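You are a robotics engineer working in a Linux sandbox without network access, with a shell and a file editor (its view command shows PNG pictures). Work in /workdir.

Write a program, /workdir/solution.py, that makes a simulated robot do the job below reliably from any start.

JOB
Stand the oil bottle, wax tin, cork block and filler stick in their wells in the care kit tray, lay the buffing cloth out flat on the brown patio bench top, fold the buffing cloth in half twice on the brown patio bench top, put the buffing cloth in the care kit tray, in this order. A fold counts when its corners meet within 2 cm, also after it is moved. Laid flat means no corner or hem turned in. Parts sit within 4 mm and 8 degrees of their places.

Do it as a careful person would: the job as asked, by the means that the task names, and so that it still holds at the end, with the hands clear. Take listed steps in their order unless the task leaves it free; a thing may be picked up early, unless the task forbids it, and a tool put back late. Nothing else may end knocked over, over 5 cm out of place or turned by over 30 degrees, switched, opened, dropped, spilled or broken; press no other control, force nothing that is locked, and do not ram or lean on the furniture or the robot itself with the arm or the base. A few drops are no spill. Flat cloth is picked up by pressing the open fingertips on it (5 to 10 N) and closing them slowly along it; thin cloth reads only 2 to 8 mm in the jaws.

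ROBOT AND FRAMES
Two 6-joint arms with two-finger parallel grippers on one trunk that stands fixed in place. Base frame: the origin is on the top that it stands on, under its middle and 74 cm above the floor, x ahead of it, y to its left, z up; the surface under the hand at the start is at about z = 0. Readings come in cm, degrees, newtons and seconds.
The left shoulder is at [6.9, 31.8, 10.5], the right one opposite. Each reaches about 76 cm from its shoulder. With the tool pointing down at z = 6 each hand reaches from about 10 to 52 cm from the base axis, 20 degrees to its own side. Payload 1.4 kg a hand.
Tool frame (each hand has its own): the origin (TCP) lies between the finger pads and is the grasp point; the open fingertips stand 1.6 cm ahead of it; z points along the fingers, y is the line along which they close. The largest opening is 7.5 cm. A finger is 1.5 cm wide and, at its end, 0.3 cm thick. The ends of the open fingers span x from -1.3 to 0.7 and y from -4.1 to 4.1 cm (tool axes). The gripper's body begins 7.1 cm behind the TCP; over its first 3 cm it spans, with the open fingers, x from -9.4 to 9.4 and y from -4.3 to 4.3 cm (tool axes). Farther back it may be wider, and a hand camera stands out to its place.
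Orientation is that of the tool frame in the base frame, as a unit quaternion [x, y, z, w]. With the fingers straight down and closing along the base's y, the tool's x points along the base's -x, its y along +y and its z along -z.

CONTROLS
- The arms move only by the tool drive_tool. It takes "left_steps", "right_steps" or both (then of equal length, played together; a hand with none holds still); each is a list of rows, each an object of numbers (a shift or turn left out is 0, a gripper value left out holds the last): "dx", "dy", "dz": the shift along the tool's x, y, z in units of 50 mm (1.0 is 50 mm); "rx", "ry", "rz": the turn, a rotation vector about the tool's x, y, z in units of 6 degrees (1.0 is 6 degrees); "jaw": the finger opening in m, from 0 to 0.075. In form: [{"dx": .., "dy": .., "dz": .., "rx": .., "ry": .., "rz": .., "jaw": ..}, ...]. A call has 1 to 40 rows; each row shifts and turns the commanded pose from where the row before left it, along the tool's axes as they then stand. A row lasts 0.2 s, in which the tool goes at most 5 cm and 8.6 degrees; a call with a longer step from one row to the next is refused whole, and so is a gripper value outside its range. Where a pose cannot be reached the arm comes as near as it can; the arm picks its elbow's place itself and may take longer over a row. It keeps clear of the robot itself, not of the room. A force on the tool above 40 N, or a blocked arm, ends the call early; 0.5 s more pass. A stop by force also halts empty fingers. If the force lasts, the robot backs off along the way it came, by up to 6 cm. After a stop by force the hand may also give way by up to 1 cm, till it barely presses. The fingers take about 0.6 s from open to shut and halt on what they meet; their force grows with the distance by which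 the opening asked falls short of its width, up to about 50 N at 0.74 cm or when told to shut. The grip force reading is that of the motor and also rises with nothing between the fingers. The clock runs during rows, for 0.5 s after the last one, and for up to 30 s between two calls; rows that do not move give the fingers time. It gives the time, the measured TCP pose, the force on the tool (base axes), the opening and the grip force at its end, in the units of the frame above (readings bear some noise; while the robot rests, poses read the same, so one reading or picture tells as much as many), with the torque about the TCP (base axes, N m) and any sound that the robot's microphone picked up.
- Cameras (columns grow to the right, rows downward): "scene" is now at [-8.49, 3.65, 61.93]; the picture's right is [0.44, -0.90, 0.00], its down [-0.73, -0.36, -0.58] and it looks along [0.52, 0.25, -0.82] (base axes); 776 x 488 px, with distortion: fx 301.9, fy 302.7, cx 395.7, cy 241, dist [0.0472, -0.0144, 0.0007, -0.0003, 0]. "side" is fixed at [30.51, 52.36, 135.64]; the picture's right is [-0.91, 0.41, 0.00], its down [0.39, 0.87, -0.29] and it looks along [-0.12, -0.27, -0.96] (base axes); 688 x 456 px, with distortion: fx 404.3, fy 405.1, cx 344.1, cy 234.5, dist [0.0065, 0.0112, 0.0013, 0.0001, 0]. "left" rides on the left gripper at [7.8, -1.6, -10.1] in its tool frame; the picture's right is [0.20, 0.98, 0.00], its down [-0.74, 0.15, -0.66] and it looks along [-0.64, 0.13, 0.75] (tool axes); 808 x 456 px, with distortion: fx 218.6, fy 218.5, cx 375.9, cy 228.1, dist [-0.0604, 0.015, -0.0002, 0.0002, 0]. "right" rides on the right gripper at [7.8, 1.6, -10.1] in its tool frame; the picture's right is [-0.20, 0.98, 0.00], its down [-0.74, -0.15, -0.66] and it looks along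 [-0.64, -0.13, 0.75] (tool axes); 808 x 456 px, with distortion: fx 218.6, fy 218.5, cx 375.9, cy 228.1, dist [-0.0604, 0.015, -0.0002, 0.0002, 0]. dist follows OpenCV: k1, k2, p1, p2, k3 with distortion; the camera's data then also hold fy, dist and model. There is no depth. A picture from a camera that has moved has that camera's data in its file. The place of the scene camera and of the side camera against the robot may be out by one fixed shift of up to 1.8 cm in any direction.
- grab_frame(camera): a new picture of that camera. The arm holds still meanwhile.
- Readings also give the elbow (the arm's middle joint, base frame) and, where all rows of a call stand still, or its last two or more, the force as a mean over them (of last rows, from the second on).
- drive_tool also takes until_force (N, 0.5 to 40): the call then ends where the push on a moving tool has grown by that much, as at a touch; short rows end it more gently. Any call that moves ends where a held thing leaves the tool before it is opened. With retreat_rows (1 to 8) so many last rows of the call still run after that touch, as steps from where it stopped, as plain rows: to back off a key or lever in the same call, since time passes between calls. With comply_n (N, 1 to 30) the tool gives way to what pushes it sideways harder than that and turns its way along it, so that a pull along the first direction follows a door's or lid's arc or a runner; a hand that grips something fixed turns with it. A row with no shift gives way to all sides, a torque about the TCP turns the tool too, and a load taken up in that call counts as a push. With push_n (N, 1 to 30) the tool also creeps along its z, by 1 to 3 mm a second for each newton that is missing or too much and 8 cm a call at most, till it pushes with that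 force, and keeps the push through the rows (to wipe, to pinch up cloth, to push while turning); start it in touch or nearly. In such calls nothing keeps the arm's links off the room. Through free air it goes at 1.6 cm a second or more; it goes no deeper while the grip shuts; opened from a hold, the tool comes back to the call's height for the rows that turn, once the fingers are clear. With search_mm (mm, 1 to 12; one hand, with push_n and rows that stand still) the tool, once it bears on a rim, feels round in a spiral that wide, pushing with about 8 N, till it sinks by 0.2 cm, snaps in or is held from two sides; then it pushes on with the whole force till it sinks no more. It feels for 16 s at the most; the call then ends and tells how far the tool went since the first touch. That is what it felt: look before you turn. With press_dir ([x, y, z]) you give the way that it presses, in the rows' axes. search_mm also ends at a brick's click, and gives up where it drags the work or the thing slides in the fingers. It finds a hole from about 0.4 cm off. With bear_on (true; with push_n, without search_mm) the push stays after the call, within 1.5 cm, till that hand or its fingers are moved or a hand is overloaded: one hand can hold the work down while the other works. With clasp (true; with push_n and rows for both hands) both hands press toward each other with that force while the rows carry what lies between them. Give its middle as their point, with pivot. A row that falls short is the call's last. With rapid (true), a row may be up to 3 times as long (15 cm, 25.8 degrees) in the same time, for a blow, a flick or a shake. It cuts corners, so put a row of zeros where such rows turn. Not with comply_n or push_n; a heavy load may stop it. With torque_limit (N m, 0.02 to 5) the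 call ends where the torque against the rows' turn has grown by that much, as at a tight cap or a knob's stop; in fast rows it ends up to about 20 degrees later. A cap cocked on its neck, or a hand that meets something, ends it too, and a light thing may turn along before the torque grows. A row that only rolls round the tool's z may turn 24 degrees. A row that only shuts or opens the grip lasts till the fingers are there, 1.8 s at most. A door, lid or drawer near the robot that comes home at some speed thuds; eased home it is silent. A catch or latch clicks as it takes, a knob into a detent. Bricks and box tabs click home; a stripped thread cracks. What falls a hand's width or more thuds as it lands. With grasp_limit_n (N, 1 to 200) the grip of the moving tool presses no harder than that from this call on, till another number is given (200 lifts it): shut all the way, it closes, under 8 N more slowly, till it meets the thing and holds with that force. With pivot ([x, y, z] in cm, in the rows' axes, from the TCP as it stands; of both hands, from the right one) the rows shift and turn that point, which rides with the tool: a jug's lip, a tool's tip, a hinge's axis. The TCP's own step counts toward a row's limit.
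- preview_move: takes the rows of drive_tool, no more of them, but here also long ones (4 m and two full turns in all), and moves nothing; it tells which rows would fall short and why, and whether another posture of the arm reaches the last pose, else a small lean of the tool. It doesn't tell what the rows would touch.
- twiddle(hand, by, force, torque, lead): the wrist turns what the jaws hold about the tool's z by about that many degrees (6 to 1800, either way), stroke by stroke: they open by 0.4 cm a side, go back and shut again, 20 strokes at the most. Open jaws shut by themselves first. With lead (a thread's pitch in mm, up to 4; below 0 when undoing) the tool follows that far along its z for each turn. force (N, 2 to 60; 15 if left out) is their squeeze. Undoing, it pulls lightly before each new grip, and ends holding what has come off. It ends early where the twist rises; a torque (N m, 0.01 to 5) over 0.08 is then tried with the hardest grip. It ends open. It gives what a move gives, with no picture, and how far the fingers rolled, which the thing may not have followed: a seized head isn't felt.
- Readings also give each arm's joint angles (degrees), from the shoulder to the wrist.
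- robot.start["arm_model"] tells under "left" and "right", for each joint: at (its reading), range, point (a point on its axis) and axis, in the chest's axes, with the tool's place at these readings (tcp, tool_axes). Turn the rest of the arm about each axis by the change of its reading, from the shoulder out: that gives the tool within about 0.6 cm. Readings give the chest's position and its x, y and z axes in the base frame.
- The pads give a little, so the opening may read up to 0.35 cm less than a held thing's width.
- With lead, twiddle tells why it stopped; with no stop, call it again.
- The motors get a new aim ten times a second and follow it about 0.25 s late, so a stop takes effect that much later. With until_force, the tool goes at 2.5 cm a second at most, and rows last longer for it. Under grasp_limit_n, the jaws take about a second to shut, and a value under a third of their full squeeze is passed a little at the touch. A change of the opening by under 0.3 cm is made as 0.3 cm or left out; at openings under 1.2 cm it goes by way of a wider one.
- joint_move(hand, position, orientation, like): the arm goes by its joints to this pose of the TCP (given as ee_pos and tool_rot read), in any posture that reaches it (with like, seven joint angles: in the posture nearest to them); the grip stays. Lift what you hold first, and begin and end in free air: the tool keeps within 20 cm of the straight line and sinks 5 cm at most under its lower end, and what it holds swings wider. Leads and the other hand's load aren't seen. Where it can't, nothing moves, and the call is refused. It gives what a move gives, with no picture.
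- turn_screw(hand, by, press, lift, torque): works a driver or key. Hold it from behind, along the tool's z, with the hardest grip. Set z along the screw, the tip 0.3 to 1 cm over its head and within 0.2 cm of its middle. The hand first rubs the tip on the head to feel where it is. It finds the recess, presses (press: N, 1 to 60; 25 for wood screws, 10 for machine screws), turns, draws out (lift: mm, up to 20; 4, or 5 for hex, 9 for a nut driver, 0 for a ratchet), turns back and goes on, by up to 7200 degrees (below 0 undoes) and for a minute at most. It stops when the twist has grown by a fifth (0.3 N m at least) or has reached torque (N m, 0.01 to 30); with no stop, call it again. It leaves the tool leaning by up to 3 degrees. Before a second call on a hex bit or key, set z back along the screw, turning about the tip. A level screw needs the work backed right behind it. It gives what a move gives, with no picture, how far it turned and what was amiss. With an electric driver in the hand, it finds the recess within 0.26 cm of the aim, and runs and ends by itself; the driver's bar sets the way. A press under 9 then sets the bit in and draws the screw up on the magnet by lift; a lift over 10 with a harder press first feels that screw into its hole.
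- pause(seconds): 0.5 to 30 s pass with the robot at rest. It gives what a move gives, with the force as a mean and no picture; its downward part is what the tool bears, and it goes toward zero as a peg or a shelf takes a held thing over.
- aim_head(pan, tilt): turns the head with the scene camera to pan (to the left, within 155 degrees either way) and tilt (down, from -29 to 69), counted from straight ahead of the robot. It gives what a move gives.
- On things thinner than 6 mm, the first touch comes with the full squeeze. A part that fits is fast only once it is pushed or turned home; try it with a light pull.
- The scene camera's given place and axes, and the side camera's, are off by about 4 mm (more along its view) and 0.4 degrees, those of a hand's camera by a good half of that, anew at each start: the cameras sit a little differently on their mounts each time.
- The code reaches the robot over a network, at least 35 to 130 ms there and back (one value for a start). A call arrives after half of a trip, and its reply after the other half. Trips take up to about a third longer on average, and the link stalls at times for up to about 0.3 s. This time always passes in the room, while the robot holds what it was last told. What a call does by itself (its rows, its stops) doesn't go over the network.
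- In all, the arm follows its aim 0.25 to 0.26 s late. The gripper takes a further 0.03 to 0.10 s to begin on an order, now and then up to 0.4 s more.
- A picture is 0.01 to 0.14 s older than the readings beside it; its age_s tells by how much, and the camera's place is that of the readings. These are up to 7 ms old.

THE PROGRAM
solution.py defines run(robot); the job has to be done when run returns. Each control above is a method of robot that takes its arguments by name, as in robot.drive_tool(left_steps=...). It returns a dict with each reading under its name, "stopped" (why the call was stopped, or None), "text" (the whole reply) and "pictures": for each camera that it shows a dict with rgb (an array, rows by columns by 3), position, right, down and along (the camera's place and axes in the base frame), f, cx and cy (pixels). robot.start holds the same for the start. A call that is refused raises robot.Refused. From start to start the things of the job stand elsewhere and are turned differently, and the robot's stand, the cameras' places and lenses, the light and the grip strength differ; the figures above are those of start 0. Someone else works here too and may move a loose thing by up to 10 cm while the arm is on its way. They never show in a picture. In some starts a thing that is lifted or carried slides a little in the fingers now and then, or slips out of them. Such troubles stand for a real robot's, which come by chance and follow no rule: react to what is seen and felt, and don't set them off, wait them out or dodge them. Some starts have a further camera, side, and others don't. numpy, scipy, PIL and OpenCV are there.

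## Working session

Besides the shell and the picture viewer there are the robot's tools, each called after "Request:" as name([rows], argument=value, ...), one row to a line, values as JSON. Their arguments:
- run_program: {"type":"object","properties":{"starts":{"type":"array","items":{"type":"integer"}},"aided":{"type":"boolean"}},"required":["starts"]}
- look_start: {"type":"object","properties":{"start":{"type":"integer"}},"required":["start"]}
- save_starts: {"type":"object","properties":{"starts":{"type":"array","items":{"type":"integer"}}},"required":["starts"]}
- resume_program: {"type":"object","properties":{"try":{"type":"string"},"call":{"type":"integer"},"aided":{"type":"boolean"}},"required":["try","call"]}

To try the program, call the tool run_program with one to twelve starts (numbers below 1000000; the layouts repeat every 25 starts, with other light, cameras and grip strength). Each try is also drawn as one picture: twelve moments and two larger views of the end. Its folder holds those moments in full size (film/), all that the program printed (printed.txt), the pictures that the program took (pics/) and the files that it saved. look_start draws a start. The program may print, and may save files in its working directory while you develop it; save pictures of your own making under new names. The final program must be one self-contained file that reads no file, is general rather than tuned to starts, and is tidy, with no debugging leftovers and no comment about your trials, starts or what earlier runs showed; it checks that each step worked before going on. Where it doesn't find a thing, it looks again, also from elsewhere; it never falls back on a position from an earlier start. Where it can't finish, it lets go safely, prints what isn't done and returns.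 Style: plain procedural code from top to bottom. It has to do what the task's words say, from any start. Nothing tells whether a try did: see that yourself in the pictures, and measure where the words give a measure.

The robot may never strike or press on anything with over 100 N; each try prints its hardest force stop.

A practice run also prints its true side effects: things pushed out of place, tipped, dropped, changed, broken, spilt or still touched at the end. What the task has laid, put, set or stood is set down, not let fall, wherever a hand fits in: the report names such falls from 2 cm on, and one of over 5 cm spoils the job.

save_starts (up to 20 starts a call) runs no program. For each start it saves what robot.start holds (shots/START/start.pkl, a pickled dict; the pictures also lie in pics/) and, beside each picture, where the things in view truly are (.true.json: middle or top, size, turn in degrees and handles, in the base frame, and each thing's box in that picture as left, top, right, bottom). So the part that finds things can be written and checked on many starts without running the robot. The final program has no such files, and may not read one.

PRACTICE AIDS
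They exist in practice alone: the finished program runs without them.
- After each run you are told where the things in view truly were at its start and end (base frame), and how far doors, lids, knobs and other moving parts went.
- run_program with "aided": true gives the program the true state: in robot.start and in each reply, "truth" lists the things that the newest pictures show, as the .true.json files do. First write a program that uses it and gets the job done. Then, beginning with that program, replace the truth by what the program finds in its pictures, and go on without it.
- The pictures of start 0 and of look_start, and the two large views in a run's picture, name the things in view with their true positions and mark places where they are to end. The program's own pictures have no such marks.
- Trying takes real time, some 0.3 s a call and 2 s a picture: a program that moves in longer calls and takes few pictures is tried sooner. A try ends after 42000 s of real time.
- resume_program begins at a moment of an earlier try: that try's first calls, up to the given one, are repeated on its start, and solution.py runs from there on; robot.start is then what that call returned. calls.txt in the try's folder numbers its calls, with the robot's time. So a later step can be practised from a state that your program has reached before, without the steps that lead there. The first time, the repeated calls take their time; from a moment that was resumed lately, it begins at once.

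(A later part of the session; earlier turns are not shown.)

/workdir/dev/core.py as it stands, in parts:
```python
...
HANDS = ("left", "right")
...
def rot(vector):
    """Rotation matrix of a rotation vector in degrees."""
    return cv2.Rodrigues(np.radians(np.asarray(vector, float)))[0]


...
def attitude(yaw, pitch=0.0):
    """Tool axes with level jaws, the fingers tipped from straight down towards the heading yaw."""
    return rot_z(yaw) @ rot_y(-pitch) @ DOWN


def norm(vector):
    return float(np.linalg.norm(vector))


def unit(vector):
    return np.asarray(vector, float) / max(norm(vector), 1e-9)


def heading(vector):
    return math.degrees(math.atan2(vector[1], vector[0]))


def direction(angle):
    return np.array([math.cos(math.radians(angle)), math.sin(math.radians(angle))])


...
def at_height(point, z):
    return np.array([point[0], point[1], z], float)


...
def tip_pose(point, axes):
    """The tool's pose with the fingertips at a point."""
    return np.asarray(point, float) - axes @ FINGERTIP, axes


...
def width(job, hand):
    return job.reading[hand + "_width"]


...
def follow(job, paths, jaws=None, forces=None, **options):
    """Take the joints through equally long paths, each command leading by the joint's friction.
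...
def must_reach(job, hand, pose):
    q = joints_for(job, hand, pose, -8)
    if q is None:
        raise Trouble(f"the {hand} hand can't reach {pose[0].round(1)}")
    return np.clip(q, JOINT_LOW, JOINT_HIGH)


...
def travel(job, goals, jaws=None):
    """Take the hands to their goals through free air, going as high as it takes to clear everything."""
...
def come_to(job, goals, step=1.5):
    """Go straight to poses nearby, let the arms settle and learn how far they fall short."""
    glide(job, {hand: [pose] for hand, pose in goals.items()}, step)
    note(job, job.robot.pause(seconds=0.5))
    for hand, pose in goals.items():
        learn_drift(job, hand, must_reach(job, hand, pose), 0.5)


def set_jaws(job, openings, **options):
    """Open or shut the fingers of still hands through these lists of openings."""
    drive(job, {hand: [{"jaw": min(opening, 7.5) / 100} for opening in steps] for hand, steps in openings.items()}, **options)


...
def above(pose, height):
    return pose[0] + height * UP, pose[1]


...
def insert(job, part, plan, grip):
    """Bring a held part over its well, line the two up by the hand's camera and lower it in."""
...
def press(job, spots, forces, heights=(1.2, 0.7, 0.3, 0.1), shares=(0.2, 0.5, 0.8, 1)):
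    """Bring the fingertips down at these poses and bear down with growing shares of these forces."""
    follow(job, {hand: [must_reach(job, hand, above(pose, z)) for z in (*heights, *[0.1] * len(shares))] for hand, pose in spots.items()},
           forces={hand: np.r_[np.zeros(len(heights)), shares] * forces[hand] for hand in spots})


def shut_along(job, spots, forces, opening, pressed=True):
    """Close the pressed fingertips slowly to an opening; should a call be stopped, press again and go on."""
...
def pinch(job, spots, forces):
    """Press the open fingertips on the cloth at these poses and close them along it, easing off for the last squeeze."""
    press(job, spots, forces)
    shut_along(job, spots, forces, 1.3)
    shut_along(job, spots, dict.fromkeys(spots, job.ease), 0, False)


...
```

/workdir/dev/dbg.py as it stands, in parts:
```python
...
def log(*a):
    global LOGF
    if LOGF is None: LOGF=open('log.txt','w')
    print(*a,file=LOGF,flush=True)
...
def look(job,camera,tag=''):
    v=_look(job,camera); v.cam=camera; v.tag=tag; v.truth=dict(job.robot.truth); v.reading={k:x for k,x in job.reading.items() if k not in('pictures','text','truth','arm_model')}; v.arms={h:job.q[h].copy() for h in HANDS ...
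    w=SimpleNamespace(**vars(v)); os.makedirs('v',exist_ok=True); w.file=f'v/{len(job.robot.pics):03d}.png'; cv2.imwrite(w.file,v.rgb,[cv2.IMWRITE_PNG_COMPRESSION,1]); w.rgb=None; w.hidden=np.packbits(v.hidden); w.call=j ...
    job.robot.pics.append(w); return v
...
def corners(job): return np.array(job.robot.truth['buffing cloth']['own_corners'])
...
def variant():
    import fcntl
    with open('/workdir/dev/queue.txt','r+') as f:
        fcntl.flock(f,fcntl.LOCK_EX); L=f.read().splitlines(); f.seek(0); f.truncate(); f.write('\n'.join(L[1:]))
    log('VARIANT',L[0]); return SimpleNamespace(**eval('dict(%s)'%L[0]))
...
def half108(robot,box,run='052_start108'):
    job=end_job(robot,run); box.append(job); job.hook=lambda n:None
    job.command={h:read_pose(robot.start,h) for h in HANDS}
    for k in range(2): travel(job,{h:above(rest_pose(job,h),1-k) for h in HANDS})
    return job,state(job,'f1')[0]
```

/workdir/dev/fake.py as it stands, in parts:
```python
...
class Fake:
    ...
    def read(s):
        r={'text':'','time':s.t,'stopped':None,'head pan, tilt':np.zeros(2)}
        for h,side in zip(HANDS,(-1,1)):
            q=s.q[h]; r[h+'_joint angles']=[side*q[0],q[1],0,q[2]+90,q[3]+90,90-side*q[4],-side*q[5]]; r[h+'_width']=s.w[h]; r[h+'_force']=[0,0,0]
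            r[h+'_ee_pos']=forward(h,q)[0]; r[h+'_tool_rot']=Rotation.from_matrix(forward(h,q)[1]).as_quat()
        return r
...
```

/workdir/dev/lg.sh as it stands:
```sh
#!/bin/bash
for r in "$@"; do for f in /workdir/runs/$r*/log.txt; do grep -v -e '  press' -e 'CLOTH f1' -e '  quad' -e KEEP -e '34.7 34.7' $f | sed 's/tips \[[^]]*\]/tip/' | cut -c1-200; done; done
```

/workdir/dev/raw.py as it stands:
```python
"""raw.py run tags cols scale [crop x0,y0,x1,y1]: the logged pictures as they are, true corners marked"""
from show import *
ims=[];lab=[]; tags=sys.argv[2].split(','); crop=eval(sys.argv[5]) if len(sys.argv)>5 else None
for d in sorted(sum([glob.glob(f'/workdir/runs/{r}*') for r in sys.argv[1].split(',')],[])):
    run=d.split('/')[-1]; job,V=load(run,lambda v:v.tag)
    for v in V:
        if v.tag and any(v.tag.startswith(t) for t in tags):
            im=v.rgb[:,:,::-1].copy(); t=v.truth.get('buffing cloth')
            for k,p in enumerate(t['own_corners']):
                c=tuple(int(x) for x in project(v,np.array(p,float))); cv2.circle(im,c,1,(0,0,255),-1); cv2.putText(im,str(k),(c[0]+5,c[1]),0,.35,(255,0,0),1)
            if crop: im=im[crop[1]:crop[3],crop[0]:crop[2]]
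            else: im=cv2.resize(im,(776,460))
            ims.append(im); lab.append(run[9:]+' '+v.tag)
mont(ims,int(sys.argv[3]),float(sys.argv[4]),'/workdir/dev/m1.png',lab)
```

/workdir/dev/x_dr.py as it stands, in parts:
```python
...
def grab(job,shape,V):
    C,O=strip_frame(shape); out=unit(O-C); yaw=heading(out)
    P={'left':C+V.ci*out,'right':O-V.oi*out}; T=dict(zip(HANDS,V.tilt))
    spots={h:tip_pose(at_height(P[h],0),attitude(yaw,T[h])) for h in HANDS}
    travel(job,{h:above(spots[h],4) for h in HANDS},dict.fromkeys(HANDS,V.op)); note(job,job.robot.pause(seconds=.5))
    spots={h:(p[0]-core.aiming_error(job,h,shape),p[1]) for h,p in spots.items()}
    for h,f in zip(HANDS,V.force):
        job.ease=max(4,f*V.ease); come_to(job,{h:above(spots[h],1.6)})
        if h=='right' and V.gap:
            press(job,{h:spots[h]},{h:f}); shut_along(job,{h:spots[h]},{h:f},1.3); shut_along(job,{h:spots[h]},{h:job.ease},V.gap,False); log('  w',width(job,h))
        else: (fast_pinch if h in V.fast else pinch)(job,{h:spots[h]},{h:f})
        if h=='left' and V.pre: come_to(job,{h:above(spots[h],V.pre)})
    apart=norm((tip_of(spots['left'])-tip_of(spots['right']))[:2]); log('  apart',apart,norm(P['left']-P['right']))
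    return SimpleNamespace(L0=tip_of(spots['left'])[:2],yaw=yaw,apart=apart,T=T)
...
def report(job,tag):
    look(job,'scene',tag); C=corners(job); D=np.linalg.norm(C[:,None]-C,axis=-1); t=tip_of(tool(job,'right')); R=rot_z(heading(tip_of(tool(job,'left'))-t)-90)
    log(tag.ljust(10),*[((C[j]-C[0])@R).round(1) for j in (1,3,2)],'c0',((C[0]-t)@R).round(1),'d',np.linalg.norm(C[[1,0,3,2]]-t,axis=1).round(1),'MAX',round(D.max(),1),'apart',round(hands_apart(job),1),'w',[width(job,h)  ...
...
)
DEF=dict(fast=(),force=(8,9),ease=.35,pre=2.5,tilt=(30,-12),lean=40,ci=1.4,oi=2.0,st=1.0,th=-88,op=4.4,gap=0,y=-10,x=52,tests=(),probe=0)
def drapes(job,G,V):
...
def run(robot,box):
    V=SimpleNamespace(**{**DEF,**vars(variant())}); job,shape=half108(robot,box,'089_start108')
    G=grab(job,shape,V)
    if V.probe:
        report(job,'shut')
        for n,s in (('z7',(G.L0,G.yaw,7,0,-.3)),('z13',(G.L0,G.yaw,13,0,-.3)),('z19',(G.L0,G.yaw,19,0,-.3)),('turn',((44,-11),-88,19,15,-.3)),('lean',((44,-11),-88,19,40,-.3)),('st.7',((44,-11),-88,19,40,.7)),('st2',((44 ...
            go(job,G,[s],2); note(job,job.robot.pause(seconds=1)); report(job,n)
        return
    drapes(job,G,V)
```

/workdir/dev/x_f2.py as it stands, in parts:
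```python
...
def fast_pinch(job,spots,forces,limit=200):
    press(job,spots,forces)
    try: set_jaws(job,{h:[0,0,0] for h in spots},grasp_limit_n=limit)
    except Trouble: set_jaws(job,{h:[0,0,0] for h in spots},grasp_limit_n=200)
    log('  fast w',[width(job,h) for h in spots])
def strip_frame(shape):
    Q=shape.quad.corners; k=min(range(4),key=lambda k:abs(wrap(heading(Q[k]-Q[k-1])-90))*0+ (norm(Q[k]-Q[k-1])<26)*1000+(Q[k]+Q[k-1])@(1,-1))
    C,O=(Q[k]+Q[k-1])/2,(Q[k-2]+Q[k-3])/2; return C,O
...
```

```bash
cd /workdir/dev; cat > x_p2.py <<'E'
import sys; sys.path.insert(0,'/workdir/dev')
from dbg import *
from x_f2 import fast_pinch,strip_frame
DEF=dict(pre=2.5,tilt=(30,-12),ci=1.4,oi=2.0,f=9,lean=0,op=4.4,du=0,fast=0,gap=0,tests=())
@guarded
def run(robot,box):
    V=SimpleNamespace(**{**DEF,**vars(variant())}); job,shape=half108(robot,box,'089_start108'); core.keeps_apart=lambda *a:True
    C,O=strip_frame(shape); out=unit(O-C); yaw=heading(out); al=direction(yaw+90); T=dict(zip(HANDS,V.tilt)); err={'left':np.array([0.1,1.9,0]),'right':np.array([1.35,.55,0])}
    def S(): look(job,'scene'); return corners(job)[:,:2]@al
    def spot(W): return tip_pose(at_height(O-W.oi*out+W.du*al,0)-err['right'],rot(W.lean*at_height(out,0))@attitude(yaw,T['right']))
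    L=tip_pose(at_height(C+V.ci*out,0)-err['left'],attitude(yaw,T['left'])); s0=S()
    travel(job,{'left':above(L,4),'right':above(spot(V),4)},dict.fromkeys(HANDS,4.4)); job.ease=4
    come_to(job,{'left':above(L,1.6)}); pinch(job,{'left':L},{'left':8})
    def say(n,s): log(n.ljust(30),'moved c0 c1 c3 c2',(s-s0)[[0,1,3,2]].round(1),'short c1 c2',round(s[1]-s[0],1),round(s[3]-s[2],1),'w',width(job,'right'))
    say('start',s0); say('left',S())
    for o in V.tests:
        W=SimpleNamespace(**{**vars(V),**o}); R={'right':spot(W)}; F={'right':W.f}
        come_to(job,{'left':above(L,W.pre)}); set_jaws(job,{'right':[W.op]}); come_to(job,{'right':above(R['right'],1.6)}); say('  pre',S())
        if W.fast: fast_pinch(job,R,F)
        else: press(job,R,F); shut_along(job,R,F,1.3); say('  1.3',S()); shut_along(job,R,{'right':4},W.gap,False)
        say(str(o),S()); look(job,'right','r')
        try:
            press(job,R,{'right':5},(),(.6,1)); set_jaws(job,{'right':np.linspace(1.3,W.op+.8,8)})
        except Trouble: set_jaws(job,{'right':[W.op+.8]})
        come_to(job,{'right':above(R['right'],3)})
E
echo "tests=(dict(lean=7),dict(lean=-7),dict(lean=0),dict(f=18),dict(op=3.4),dict(op=5.6),dict(pre=6),dict(pre=0.5))" > queue.txt; cp x_p2.py ../solution.py
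```

```text
(no output)
```

Request:
resume_program(try="089_start108", call=281, aided=true)

```text
start 108: the program ran to its end; ended at 805 s after 150 calls; force stops 0; side effects: ck cloth is still touched; picture: runs/103_start108/film.png
truly, at the start (base frame, cm): worktop oil bottle middle [42.6, 29.3, 5.2], turned 31.0 degrees; wax tin middle [42.1, -13.8, 1.9], turned 126.0 degrees; cork block middle [50.9, 5.6, 1.9], turned 99.0 degrees; filler stick middle [49.2, 17.9, 3.4], turned 178.0 degrees; buffing cloth middle [1.6, 58.6, 2.2], its own corners [[14.3, 62.4, 0.4], [2.4, 64.9, 0.1], [-9.1, 63.7, 0.1], [-3.6, 49.6, 0.1]], 21% lying open; brown patio bench top top [22.0, -20.0, 0.0], turned -90.0 degrees; care kit tray top [23.6, 12.0, 0.6], turned -90.0 degrees; care kit tray middle [27.5, 12.0, 1.8], turned 90.0 degrees
truly, at the end (base frame, cm): worktop oil bottle middle [39.5, 3.4, 5.8], turned -77.0 degrees; wax tin middle [39.6, 9.8, 2.5], turned 128.0 degrees; cork block middle [39.6, 17.0, 2.5], turned -90.0 degrees; filler stick middle [39.7, 21.9, 4.0], turned -169.0 degrees; buffing cloth middle [34.6, -19.8, 0.6], its own corners [[25.5, -33.0, 0.1], [28.3, -33.7, 0.1], [50.0, -23.8, 0.1], [50.9, -19.2, 0.1]], 42% lying open; brown patio bench top top [22.0, -20.0, 0.0], turned -90.0 degrees; care kit tray top [23.5, 12.0, 0.6], turned -90.0 degrees; care kit tray middle [27.5, 12.0, 1.8], turned 90.0 degrees
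```

```bash
cd /workdir; dev/lg.sh 103 | grep -v -e ^aim -e '  pairs' | cut -c1-130; cd dev; python3 raw.py 103 r 4 1.6 250,60,520,300
```

```text
VARIANT tests=(dict(lean=7),dict(lean=-7),dict(lean=0),dict(f=18),dict(op=3.4),dict(op=5.6),dict(pre=6),dict(pre=0.5))
  pinch left [ 33.1 -15.9] yaw -63 tilt 30 off [ 0.1 -0.   0.1] w 0.23
start                          moved c0 c1 c3 c2 [0. 0. 0. 0.] short c1 c2 0.3 0.1 w 4.41
left                           moved c0 c1 c3 c2 [-0.  -0.2 -0.6 -0.6] short c1 c2 0.1 0.1 w 4.41
  pre                          moved c0 c1 c3 c2 [-0.1 -0.2 -0.7 -0.6] short c1 c2 0.1 0.1 w 4.41
  1.3                          moved c0 c1 c3 c2 [ 0.8  0.6 -1.5 -1.5] short c1 c2 0.1 0.1 w 1.25
{'lean': 7}                    moved c0 c1 c3 c2 [ 0.8  0.8 -1.7 -1.7] short c1 c2 0.3 0.1 w 0.41
  pre                          moved c0 c1 c3 c2 [ 0.6  0.7 -1.7 -1.8] short c1 c2 0.3 0.2 w 4.38
  1.3                          moved c0 c1 c3 c2 [ 0.9  1.  -2.4 -3.4] short c1 c2 0.3 1.1 w 1.25
{'lean': -7}                   moved c0 c1 c3 c2 [ 1.   1.1 -2.4 -3.4] short c1 c2 0.3 1.1 w 0.49
  pre                          moved c0 c1 c3 c2 [ 0.9  0.9 -1.  -1.9] short c1 c2 0.3 1.1 w 4.44
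  1.3                          moved c0 c1 c3 c2 [ 1.7  1.8 -2.3 -3.3] short c1 c2 0.3 1.2 w 1.28
{'lean': 0}                    moved c0 c1 c3 c2 [ 2.   2.3 -2.3 -3.5] short c1 c2 0.6 1.4 w 0.29
  pre                          moved c0 c1 c3 c2 [ 1.8  2.  -1.9 -3.2] short c1 c2 0.5 1.4 w 4.44
STOPPED drive_tool stopped in row 7 (right hand): the held thing left the tool; the commanded pose is now the measured one
  1.3                          moved c0 c1 c3 c2 [ 1.8  2.4 -3.1 -4.4] short c1 c2 0.8 1.5 w 1.16
{'f': 18}                      moved c0 c1 c3 c2 [ 1.9  2.7 -3.2 -5.2] short c1 c2 1.0 2.2 w 0.32
  pre                          moved c0 c1 c3 c2 [ 1.8  2.6 -1.8 -3.6] short c1 c2 1.1 2.0 w 3.39
  1.3                          moved c0 c1 c3 c2 [ 1.8  2.6 -2.1 -3.9] short c1 c2 1.0 2.0 w 1.19
{'op': 3.4}                    moved c0 c1 c3 c2 [ 1.8  2.6 -2.1 -3.9] short c1 c2 1.1 2.0 w 0.41
  pre                          moved c0 c1 c3 c2 [ 1.8  2.6 -1.9 -3.6] short c1 c2 1.1 1.9 w 5.6
  1.3                          moved c0 c1 c3 c2 [ 2.7  3.9 -3.6 -5.6] short c1 c2 1.5 2.2 w 1.25
{'op': 5.6}                    moved c0 c1 c3 c2 [ 2.7  3.9 -3.6 -5.6] short c1 c2 1.5 2.2 w 0.46
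  pre                          moved c0 c1 c3 c2 [ 2.1  3.1 -2.1 -3.7] short c1 c2 1.3 1.7 w 4.44
  1.3                          moved c0 c1 c3 c2 [ 2.3  3.4 -2.8 -4.6] short c1 c2 1.4 1.9 w 1.28
{'pre': 6}                     moved c0 c1 c3 c2 [ 2.6  4.2 -3.2 -5.1] short c1 c2 1.9 2.0 w 0.29
  pre                          moved c0 c1 c3 c2 [ 2.6  4.2 -3.1 -5. ] short c1 c2 1.8 2.0 w 4.38
  1.3                          moved c0 c1 c3 c2 [ 2.9  4.8 -3.2 -5.7] short c1 c2 2.2 2.7 w 1.22
{'pre': 0.5}                   moved c0 c1 c3 c2 [ 3.   5.  -3.2 -6.1] short c1 c2 2.2 3.1 w 0.32
```

View /workdir/dev/m1.png

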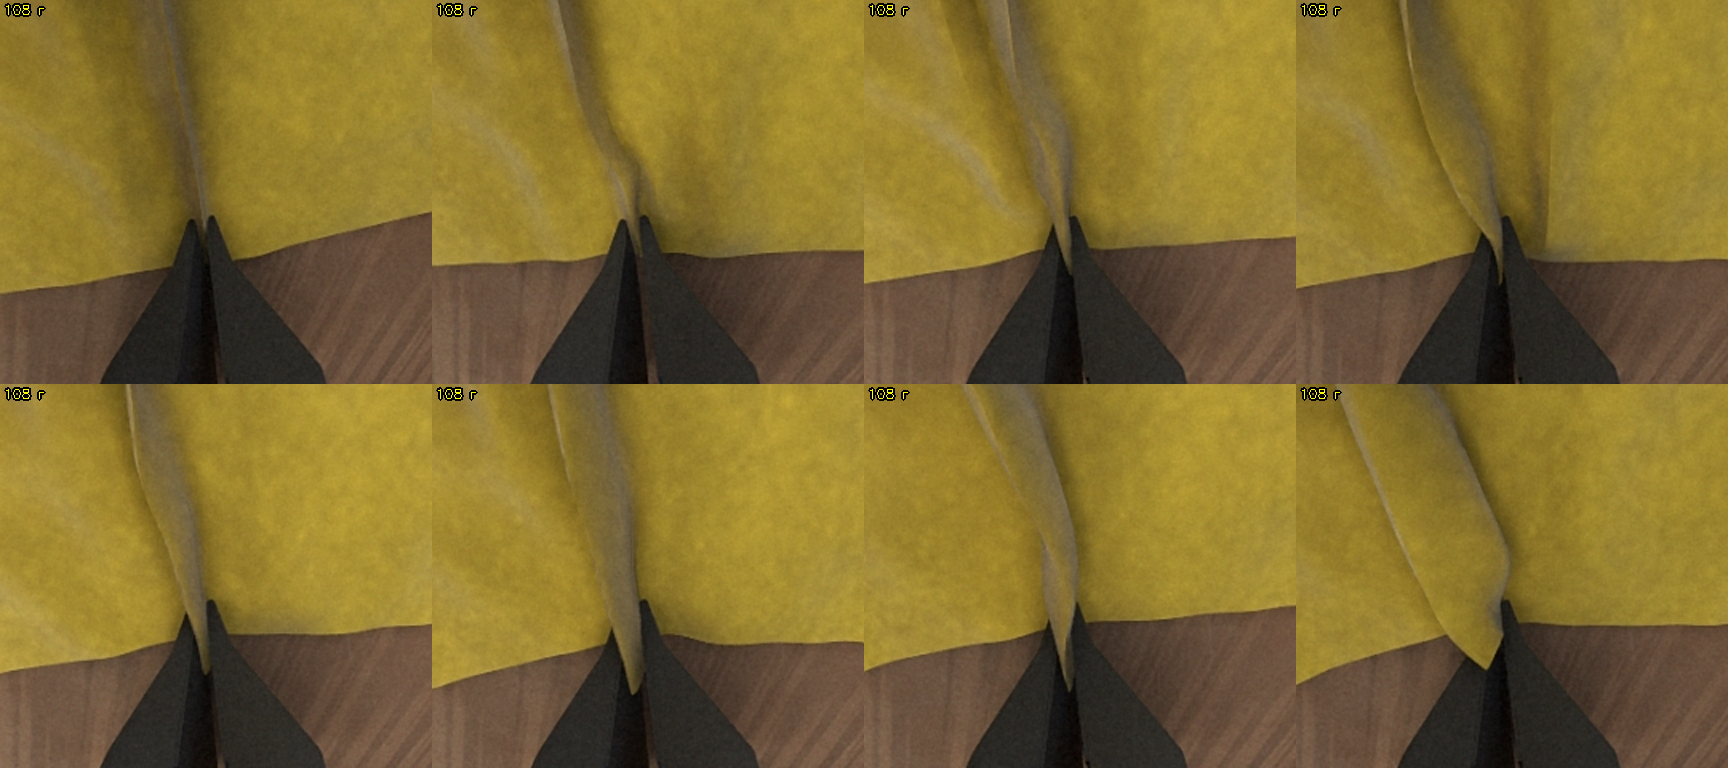

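```bash
cd /workdir/dev
python3 - <<'E'
s=open('x_dr.py').read()
s=s.replace("spots={h:tip_pose(at_height(P[h],0),attitude(yaw,T[h])) for h in HANDS}","spots={h:tip_pose(at_height(P[h],0),rot((h=='right')*V.pl*at_height(out,0))@attitude(yaw,T[h])) for h in HANDS}")
s=s.replace("probe=0)","probe=0,pl=0)").replace("    G=grab(job,shape,V)\n","    core.keeps_apart=lambda *a:True; G=grab(job,shape,V); report(job,'shut')\n").replace("        report(job,'shut')\n        for","        for").replace("y=-10,","y=-13,")
open('x_dr.py','w').write(s)
E
printf "pl=7,tests=('shallow','shallow')\npl=12,tests=('shallow',)\nop=3.2,pre=3.5,tests=('shallow',)\n" > queue.txt; cp x_dr.py ../solution.py
```

```text
(no output)
```

Request:
resume_program(try="089_start108", call=281, aided=true)

```text
start 108: the program ran to its end; ended at 630 s after 34 calls; force stops 0; side effects: ck cloth is still touched; picture: runs/104_start108/film.png
truly, at the start (base frame, cm): worktop oil bottle middle [42.6, 29.3, 5.2], turned 31.0 degrees; wax tin middle [42.1, -13.8, 1.9], turned 126.0 degrees; cork block middle [50.9, 5.6, 1.9], turned 99.0 degrees; filler stick middle [49.2, 17.9, 3.4], turned 178.0 degrees; buffing cloth middle [1.6, 58.6, 2.2], its own corners [[14.3, 62.4, 0.4], [2.4, 64.9, 0.1], [-9.1, 63.7, 0.1], [-3.6, 49.6, 0.1]], 21% lying open; brown patio bench top top [22.0, -20.0, 0.0], turned -90.0 degrees; care kit tray top [23.6, 12.0, 0.6], turned -90.0 degrees; care kit tray middle [27.5, 12.0, 1.8], turned 90.0 degrees
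truly, at the end (base frame, cm): worktop oil bottle middle [39.5, 3.4, 5.8], turned -77.0 degrees; wax tin middle [39.6, 9.8, 2.5], turned 128.0 degrees; cork block middle [39.6, 17.0, 2.5], turned -90.0 degrees; filler stick middle [39.7, 21.9, 4.0], turned -169.0 degrees; buffing cloth middle [34.4, -14.6, 2.2], its own corners [[38.8, -17.0, 0.1], [38.7, -26.3, 0.1], [40.2, -26.5, 0.2], [47.5, -9.4, 0.1]], 28% lying open; brown patio bench top top [22.0, -20.0, 0.0], turned -90.0 degrees; care kit tray top [23.5, 12.0, 0.6], turned -90.0 degrees; care kit tray middle [27.5, 12.0, 1.8], turned 90.0 degrees
```

Request:
resume_program(try="089_start108", call=281, aided=true)

```text
start 108: the program ran to its end; ended at 625 s after 31 calls; force stops 0; side effects: ck cloth is still touched; picture: runs/105_start108/film.png
truly, at the start (base frame, cm): worktop oil bottle middle [42.6, 29.3, 5.2], turned 31.0 degrees; wax tin middle [42.1, -13.8, 1.9], turned 126.0 degrees; cork block middle [50.9, 5.6, 1.9], turned 99.0 degrees; filler stick middle [49.2, 17.9, 3.4], turned 178.0 degrees; buffing cloth middle [1.6, 58.6, 2.2], its own corners [[14.3, 62.4, 0.4], [2.4, 64.9, 0.1], [-9.1, 63.7, 0.1], [-3.6, 49.6, 0.1]], 21% lying open; brown patio bench top top [22.0, -20.0, 0.0], turned -90.0 degrees; care kit tray top [23.6, 12.0, 0.6], turned -90.0 degrees; care kit tray middle [27.5, 12.0, 1.8], turned 90.0 degrees
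truly, at the end (base frame, cm): worktop oil bottle middle [39.5, 3.4, 5.8], turned -77.0 degrees; wax tin middle [39.6, 9.8, 2.5], turned 128.0 degrees; cork block middle [39.6, 17.0, 2.5], turned -90.0 degrees; filler stick middle [39.7, 21.9, 4.0], turned -169.0 degrees; buffing cloth middle [34.9, -14.5, 1.7], its own corners [[37.5, -8.1, 0.1], [39.5, -27.4, 0.1], [38.5, -28.7, 0.7], [48.1, -8.0, 0.1]], 30% lying open; brown patio bench top top [22.0, -20.0, 0.0], turned -90.0 degrees; care kit tray top [23.5, 12.0, 0.6], turned -90.0 degrees; care kit tray middle [27.5, 12.0, 1.8], turned 90.0 degrees
```

Request:
resume_program(try="089_start108", call=281, aided=true)

```text
start 108: the program ran to its end; ended at 594 s after 14 calls; force stops 0; side effects: none; picture: runs/106_start108/film.png
truly, at the start (base frame, cm): worktop oil bottle middle [42.6, 29.3, 5.2], turned 31.0 degrees; wax tin middle [42.1, -13.8, 1.9], turned 126.0 degrees; cork block middle [50.9, 5.6, 1.9], turned 99.0 degrees; filler stick middle [49.2, 17.9, 3.4], turned 178.0 degrees; buffing cloth middle [1.6, 58.6, 2.2], its own corners [[14.3, 62.4, 0.4], [2.4, 64.9, 0.1], [-9.1, 63.7, 0.1], [-3.6, 49.6, 0.1]], 21% lying open; brown patio bench top top [22.0, -20.0, 0.0], turned -90.0 degrees; care kit tray top [23.6, 12.0, 0.6], turned -90.0 degrees; care kit tray middle [27.5, 12.0, 1.8], turned 90.0 degrees
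truly, at the end (base frame, cm): worktop oil bottle middle [39.5, 3.4, 5.8], turned -77.0 degrees; wax tin middle [39.6, 9.8, 2.5], turned 128.0 degrees; cork block middle [39.6, 17.0, 2.5], turned -90.0 degrees; filler stick middle [39.7, 21.9, 4.0], turned -169.0 degrees; buffing cloth middle [35.6, -20.1, 0.3], its own corners [[22.9, -34.4, 0.1], [23.4, -35.0, 0.2], [55.1, -20.5, 1.0], [54.8, -19.7, 0.1]], 50% lying open; brown patio bench top top [22.0, -20.0, 0.0], turned -90.0 degrees; care kit tray top [23.5, 12.0, 0.6], turned -90.0 degrees; care kit tray middle [27.5, 12.0, 1.8], turned 90.0 degrees
```

```bash
cd /workdir; dev/lg.sh 104 105 106 | grep -v -e ^aim -e '  pairs' -e '  apart'
```

```text
VARIANT pl=7,tests=('shallow','shallow')
  pinch left [ 32.9 -16.1] yaw -62 tilt 30 off [0.3 0.  0.2] w 0.2
  pinch right [ 38.1 -26.4] yaw -62 tilt 14 off [-0.6  0.  -0. ] w 0.23
shut       [ 0.3 -0.7  0. ] [33.2  2.3 -0.1] [32.3  0.7  0.6] c0 [-15.8  -1.4   0.2] d [15.6 15.8 17.5 16.6] MAX 33.3 apart 11.3 w [0.2, 0.23] 
hang       [ 7.3 -9.5  1.5] [8.6 1.  0. ] [  9.3 -10.4   1.9] c0 [ -7.1   8.3 -17.2] d [15.8 20.4 19.6 15.6] MAX 14.1 apart 12.1 w [0.2, 0.23] 
shallow    [-0.2 -8.5  0. ] [9.3 5.5 0. ] [ 1.1 -9.2  0. ] c0 [11.5  7.2 -5.3] d [12.6 14.6 24.9 13.8] MAX 16.9 apart 12.2 w [0.2, 0.23] 
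shallow    [-0.5 -9.3  0. ] [9.  7.2 0. ] [ 1.  -9.5  0.1] c0 [11.6  7.9 -5.3] d [12.4 15.  26.1 13.8] MAX 19.1 apart 12.1 w [0.2, 0.23] 
VARIANT pl=12,tests=('shallow',)
STOPPED drive_tool stopped in row 5 (left hand): the held thing left the tool; the commanded pose is now the measured one
  pinch left [ 33.1 -16. ] yaw -63 tilt 30 off [0.2 0.1 0.1] w 0.2
  pinch right [ 38.2 -26.5] yaw -63 tilt 17 off [-0.5  0.  -0. ] w 0.26
shut       [ 0.5 -0.7  0. ] [33.7  1.8 -0.1] [32.3  0.5  0.6] c0 [-15.8  -1.7   0.2] d [15.5 15.9 17.9 16.6] MAX 33.8 apart 11.7 w [0.2, 0.26] 
hang       [  9.4 -19.    1.5] [10.3 -6.6  0. ] [ 10.6 -19.9   2.4] c0 [ -9.1  16.5 -17.3] d [16.  25.6 20.  15.4] MAX 22.7 apart 12.2 w [0.2, 0.26] 
shallow    [  1.3 -19.4   0. ] [10.6 -0.3  0. ] [  0.3 -20.6   0.6] c0 [10.8 16.8 -5.3] d [13.4 20.7 27.5 12.6] MAX 22.8 apart 12.1 w [0.2, 0.26] 
VARIANT op=3.2,pre=3.5,tests=('shallow',)
  pinch left [ 32.9 -16. ] yaw -62 tilt 30 off [ 0.  -0.2  0.2] w 0.0
STOPPED drive_tool stopped in row 5 (left hand): the held thing left the tool; the commanded pose is now the measured one
FAILED n glide
    follow(job, {hand: [must_reach(job, hand, blend(route[leg], route[leg + 1], mark - leg)) for leg, mark in places]
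    ~~~~~~^^^^^^^^^^^^^^^^^^^^^^^^^^^^^^^^^^^^^^^^^^^^^^^^^^^^^^^^^^^^^^^^^^^^^^^^^^^^^^^^^^^^^^^^^^^^^^^^^^^^^^^^^^^
                 for hand, route in routes.items()}, jaws)
                 ^^^^^^^^^^^^^^^^^^^^^^^^^^^^^^^^^^^^^^^^^
  File "/workdir/dev/core.py", line 658, in follow
    send(job, commands, jaws, **options)
    ~~~~^^^^^^^^^^^^^^^^^^^^^^^^^^^^^^^^
  File "/workdir/dev/core.py", line 626, in send
    drive(job, {hand: rows[hand][first:first + 40] for hand in rows}, **options)
    ~~~~~^^^^^^^^^^^^^^^^^^^^^^^^^^^^^^^^^^^^^^^^^^^^^^^^^^^^^^^^^^^^^^^^^^^^^^^
  File "/workdir/dev/core.py", line 607, in drive
    raise Trouble(problem)
core.Trouble: stopped in row 5 (left hand): the held thing left the tool; the commanded pose is now the measured one
```

```bash
cd /workdir/dev
python3 - <<'E'
s=open('x_dr.py').read()
i=s.index("    travel(job,{h:above(spots[h],4)"); j=s.index("    apart=norm(")
s=s[:i]+'''    al=at_height(direction(yaw+90),0); err={'left':np.array([0.15,1.9,0]),'right':np.array([1.35,.55,0])}
    travel(job,{h:above(spots[h],4) for h in HANDS},dict(left=V.lop,right=V.op)); spots={h:(p[0]-err[h],p[1]) for h,p in spots.items()}; job.ease=4
    L=spots['left']
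    for k in range(3):
        come_to(job,{'left':above(L,1.6)}); pinch(job,{'left':L},{'left':V.force[0]})
        if width(job,'left')>.3: break
        press(job,{'left':L},{'left':4},(),(.6,1)); set_jaws(job,{'left':np.linspace(1.3,V.lop+.4,8)})
    come_to(job,{'left':above(L,V.pre)}); R=spots['right']; f=V.force[1]; mid=lambda w:(R[0]+V.sh*(V.op-w)/2*al,R[1])
    come_to(job,{'right':above(R,1.6)}); press(job,{'right':R},{'right':f})
    for _ in range(6):
        try:
            ws=np.linspace(width(job,'right'),1.3,2+int((width(job,'right')-1.3)/.45))[1:]
            follow(job,{'right':[must_reach(job,'right',above(mid(w),.1)) for w in ws]},{'right':ws},{'right':[f]*len(ws)},grasp_limit_n=200); break
        except Trouble: pass
    shut_along(job,{'right':mid(1)},{'right':4},V.gap,False); look(job,'right','r')
'''+s[j:]
s=s.replace("pl=0)","pl=0,sh=0,lop=4.4)").replace("tests=(),","tests=('shallow',),")
open('x_dr.py','w').write(s)
E
printf "op=7.5,force=(10,12),ci=1.1\nsh=-1,pl=-2,force=(10,12),ci=1.1\npl=-5,force=(10,12),ci=1.1\ngap=.85,force=(10,12),ci=1.1\n" > queue.txt; cp x_dr.py ../solution.py
```

```text
(no output)
```

Request:
resume_program(try="089_start108", call=281, aided=true)

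```text
start 108: the program ran to its end; ended at 637 s after 35 calls; force stops 0; side effects: ck cloth is still touched; picture: runs/107_start108/film.png
truly, at the start (base frame, cm): worktop oil bottle middle [42.6, 29.3, 5.2], turned 31.0 degrees; wax tin middle [42.1, -13.8, 1.9], turned 126.0 degrees; cork block middle [50.9, 5.6, 1.9], turned 99.0 degrees; filler stick middle [49.2, 17.9, 3.4], turned 178.0 degrees; buffing cloth middle [1.6, 58.6, 2.2], its own corners [[14.3, 62.4, 0.4], [2.4, 64.9, 0.1], [-9.1, 63.7, 0.1], [-3.6, 49.6, 0.1]], 21% lying open; brown patio bench top top [22.0, -20.0, 0.0], turned -90.0 degrees; care kit tray top [23.6, 12.0, 0.6], turned -90.0 degrees; care kit tray middle [27.5, 12.0, 1.8], turned 90.0 degrees
truly, at the end (base frame, cm): worktop oil bottle middle [39.5, 3.4, 5.8], turned -77.0 degrees; wax tin middle [39.6, 9.8, 2.5], turned 128.0 degrees; cork block middle [39.6, 17.0, 2.5], turned -90.0 degrees; filler stick middle [39.7, 21.9, 4.0], turned -169.0 degrees; buffing cloth middle [32.3, -19.3, 2.3], its own corners [[39.8, -27.4, 0.1], [37.2, -28.5, 0.1], [38.4, -29.5, 1.1], [39.2, -28.3, 0.1]], 22% lying open; brown patio bench top top [22.0, -20.0, 0.0], turned -90.0 degrees; care kit tray top [23.5, 12.0, 0.6], turned -90.0 degrees; care kit tray middle [27.5, 12.0, 1.8], turned 90.0 degrees
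```

Request:
resume_program(try="089_start108", call=281, aided=true)

```text
start 108: the program ran to its end; ended at 619 s after 28 calls; force stops 0; side effects: ck cloth is still touched; picture: runs/108_start108/film.png
truly, at the start (base frame, cm): worktop oil bottle middle [42.6, 29.3, 5.2], turned 31.0 degrees; wax tin middle [42.1, -13.8, 1.9], turned 126.0 degrees; cork block middle [50.9, 5.6, 1.9], turned 99.0 degrees; filler stick middle [49.2, 17.9, 3.4], turned 178.0 degrees; buffing cloth middle [1.6, 58.6, 2.2], its own corners [[14.3, 62.4, 0.4], [2.4, 64.9, 0.1], [-9.1, 63.7, 0.1], [-3.6, 49.6, 0.1]], 21% lying open; brown patio bench top top [22.0, -20.0, 0.0], turned -90.0 degrees; care kit tray top [23.6, 12.0, 0.6], turned -90.0 degrees; care kit tray middle [27.5, 12.0, 1.8], turned 90.0 degrees
truly, at the end (base frame, cm): worktop oil bottle middle [39.5, 3.4, 5.8], turned -77.0 degrees; wax tin middle [39.6, 9.8, 2.5], turned 128.0 degrees; cork block middle [39.6, 17.0, 2.5], turned -90.0 degrees; filler stick middle [39.7, 21.9, 4.0], turned -169.0 degrees; buffing cloth middle [32.5, -18.4, 2.1], its own corners [[40.4, -26.4, 0.1], [38.3, -27.6, 0.1], [40.8, -26.8, 1.2], [41.1, -25.8, 0.1]], 22% lying open; brown patio bench top top [22.0, -20.0, 0.0], turned -90.0 degrees; care kit tray top [23.5, 12.0, 0.6], turned -90.0 degrees; care kit tray middle [27.5, 12.0, 1.8], turned 90.0 degrees
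```

Request:
resume_program(try="089_start108", call=281, aided=true)

```text
start 108: the program ran to its end; ended at 637 s after 27 calls; force stops 0; side effects: ck cloth is still touched; picture: runs/109_start108/film.png
truly, at the start (base frame, cm): worktop oil bottle middle [42.6, 29.3, 5.2], turned 31.0 degrees; wax tin middle [42.1, -13.8, 1.9], turned 126.0 degrees; cork block middle [50.9, 5.6, 1.9], turned 99.0 degrees; filler stick middle [49.2, 17.9, 3.4], turned 178.0 degrees; buffing cloth middle [1.6, 58.6, 2.2], its own corners [[14.3, 62.4, 0.4], [2.4, 64.9, 0.1], [-9.1, 63.7, 0.1], [-3.6, 49.6, 0.1]], 21% lying open; brown patio bench top top [22.0, -20.0, 0.0], turned -90.0 degrees; care kit tray top [23.6, 12.0, 0.6], turned -90.0 degrees; care kit tray middle [27.5, 12.0, 1.8], turned 90.0 degrees
truly, at the end (base frame, cm): worktop oil bottle middle [39.5, 3.4, 5.8], turned -77.0 degrees; wax tin middle [39.6, 9.8, 2.5], turned 128.0 degrees; cork block middle [39.6, 17.0, 2.5], turned -90.0 degrees; filler stick middle [39.7, 21.9, 4.0], turned -169.0 degrees; buffing cloth middle [32.7, -18.9, 2.1], its own corners [[40.3, -27.2, 0.1], [39.0, -27.7, 0.1], [40.3, -27.8, 1.2], [40.5, -26.9, 0.1]], 21% lying open; brown patio bench top top [22.0, -20.0, 0.0], turned -90.0 degrees; care kit tray top [23.5, 12.0, 0.6], turned -90.0 degrees; care kit tray middle [27.5, 12.0, 1.8], turned 90.0 degrees
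```

Request:
resume_program(try="089_start108", call=281, aided=true)

```text
start 108: the program ran to its end; ended at 611 s after 21 calls; force stops 0; side effects: ck cloth is still touched; picture: runs/110_start108/film.png
truly, at the start (base frame, cm): worktop oil bottle middle [42.6, 29.3, 5.2], turned 31.0 degrees; wax tin middle [42.1, -13.8, 1.9], turned 126.0 degrees; cork block middle [50.9, 5.6, 1.9], turned 99.0 degrees; filler stick middle [49.2, 17.9, 3.4], turned 178.0 degrees; buffing cloth middle [1.6, 58.6, 2.2], its own corners [[14.3, 62.4, 0.4], [2.4, 64.9, 0.1], [-9.1, 63.7, 0.1], [-3.6, 49.6, 0.1]], 21% lying open; brown patio bench top top [22.0, -20.0, 0.0], turned -90.0 degrees; care kit tray top [23.6, 12.0, 0.6], turned -90.0 degrees; care kit tray middle [27.5, 12.0, 1.8], turned 90.0 degrees
truly, at the end (base frame, cm): worktop oil bottle middle [39.5, 3.4, 5.8], turned -77.0 degrees; wax tin middle [39.6, 9.8, 2.5], turned 128.0 degrees; cork block middle [39.6, 17.0, 2.5], turned -90.0 degrees; filler stick middle [39.7, 21.9, 4.0], turned -169.0 degrees; buffing cloth middle [34.9, -19.6, 1.0], its own corners [[23.7, -32.9, 0.2], [24.2, -33.4, 0.2], [52.6, -20.7, 0.9], [52.3, -19.9, 0.1]], 43% lying open; brown patio bench top top [22.0, -20.0, 0.0], turned -90.0 degrees; care kit tray top [23.5, 12.0, 0.6], turned -90.0 degrees; care kit tray middle [27.5, 12.0, 1.8], turned 90.0 degrees
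```

```bash
cd /workdir; dev/lg.sh 107 108 109 110 | grep -v -e ^aim -e '  pairs' -e '  apart'
```

```text
VARIANT op=7.5,force=(10,12),ci=1.1
  pinch left [ 32.9 -15.7] yaw -62 tilt 30 off [ 0.2 -0.1  0.2] w 0.29
  pinch left [ 32.9 -15.7] yaw -62 tilt 30 off [-0.   0.   0.2] w 0.41
shut       [ 0.5 -0.4  0.2] [29.2  0.5  0. ] [28.9 -0.4  0.7] c0 [-14.3  -1.7   0. ] d [14.  14.4 15.  14.8] MAX 29.2 apart 12.1 w [0.41, 0.38] 
hang       [-0.  -1.   1.4] [ 2.  -1.2  1. ] [ 5.  -2.6  2.4] c0 [ -2.   -1.6 -14.8] d [13.8 15.  14.1 13.5] MAX 6.2 apart 12.9 w [0.38, 0.35] 
shallow    [-2.6 -1.   0. ] [-0.6 -0.9  0. ] [-1.5 -2.   1. ] c0 [12.2 -2.  -5.2] d [11.3 13.4 13.  12.2] MAX 2.8 apart 12.9 w [0.38, 0.35] 
VARIANT sh=-1,pl=-2,force=(10,12),ci=1.1
STOPPED drive_tool stopped in row 3 (left hand): the held thing left the tool; the commanded pose is now the measured one
  pinch left [ 32.9 -15.7] yaw -62 tilt 30 off [ 0.  -0.2  0.2] w 0.35
shut       [ 1.1 -0.7  0. ] [31.5  2.7 -0.1] [31.5  1.8  0.8] c0 [-14.8  -1.8   0.2] d [13.9 14.9 16.7 16.7] MAX 31.6 apart 12.5 w [0.35, 0.43] 
hang       [ 0.1 -0.9  1.7] [0.7 0.8 0.1] [ 1.5 -0.5  0.9] c0 [  0.5  -2.  -15.6] d [14.2 15.8 15.6 15.1] MAX 2.4 apart 12.7 w [0.32, 0.41] 
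shallow    [-2.2 -1.1  0. ] [0.7 0.6 0. ] [ 0.4 -0.3  1.1] c0 [12.9 -1.6 -5.3] d [12.3 14.1 14.7 14.1] MAX 3.3 apart 12.2 w [0.32, 0.41] 
VARIANT pl=-5,force=(10,12),ci=1.1
  pinch left [ 32.9 -15.7] yaw -62 tilt 30 off [ 0.1 -0.1  0.2] w 0.41
shut       [ 0.3 -0.6  0. ] [32.1  0.5 -0.1] [32.  -0.3  0.8] c0 [-15.9  -0.9   0.1] d [15.7 15.9 16.2 16.2] MAX 32.1 apart 12.1 w [0.38, 0.43] 
hang       [ 0.  -0.2  0.2] [0.5 0.6 0.2] [ 1.3 -0.8  1. ] c0 [  0.6  -1.9 -15.8] d [15.7 15.9 15.7 15.1] MAX 1.8 apart 13.1 w [0.35, 0.41] 
shallow    [-1.3 -0.5  0. ] [0.2 0.3 0. ] [-0.  -0.6  1.1] c0 [12.8 -1.9 -5.4] d [13.  14.1 14.2 13.8] MAX 1.7 apart 12.3 w [0.35, 0.41] 
VARIANT gap=.85,force=(10,12),ci=1.1
  pinch left [ 32.9 -15.7] yaw -62 tilt 30 off [0.1 0.1 0.1] w 0.38
shut       [ 0.3 -0.7  0. ] [32.1  0.5 -0.1] [32.1 -0.4  0.7] c0 [-15.7  -0.3   0.2] d [15.5 15.7 16.4 16.4] MAX 32.1 apart 12.0 w [0.32, 0.96] 
STOPPED drive_tool stopped in row 4 (right hand): the held thing left the tool; the commanded pose is now the measured one
FAILED .yaw,7,0,.3)],2); S=np.array([V.x,V.y])
    ~~^^^^^^^^^^^^^^^^^^^^^^^^^^^^^^^^^^^^^^^^^^^^^^^^^^^
  File "solution.py", line 28, in go
    ps=[place(job,G,*s) for s in stops]; follow(job,joint_paths(job,{h:[p[h] for p in ps] for h in HANDS},step))
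                                         ~~~~~~^^^^^^^^^^^^^^^^^^^^^^^^^^^^^^^^^^^^^^^^^^^^^^^^^^^^^^^^^^^^^^^^^
  File "/workdir/dev/core.py", line 658, in follow
    send(job, commands, jaws, **options)
    ~~~~^^^^^^^^^^^^^^^^^^^^^^^^^^^^^^^^
  File "/workdir/dev/core.py", line 626, in send
    drive(job, {hand: rows[hand][first:first + 40] for hand in rows}, **options)
    ~~~~~^^^^^^^^^^^^^^^^^^^^^^^^^^^^^^^^^^^^^^^^^^^^^^^^^^^^^^^^^^^^^^^^^^^^^^^
  File "/workdir/dev/core.py", line 607, in drive
    raise Trouble(problem)
core.Trouble: stopped in row 4 (right hand): the held thing left the tool; the commanded pose is now the measured one
```

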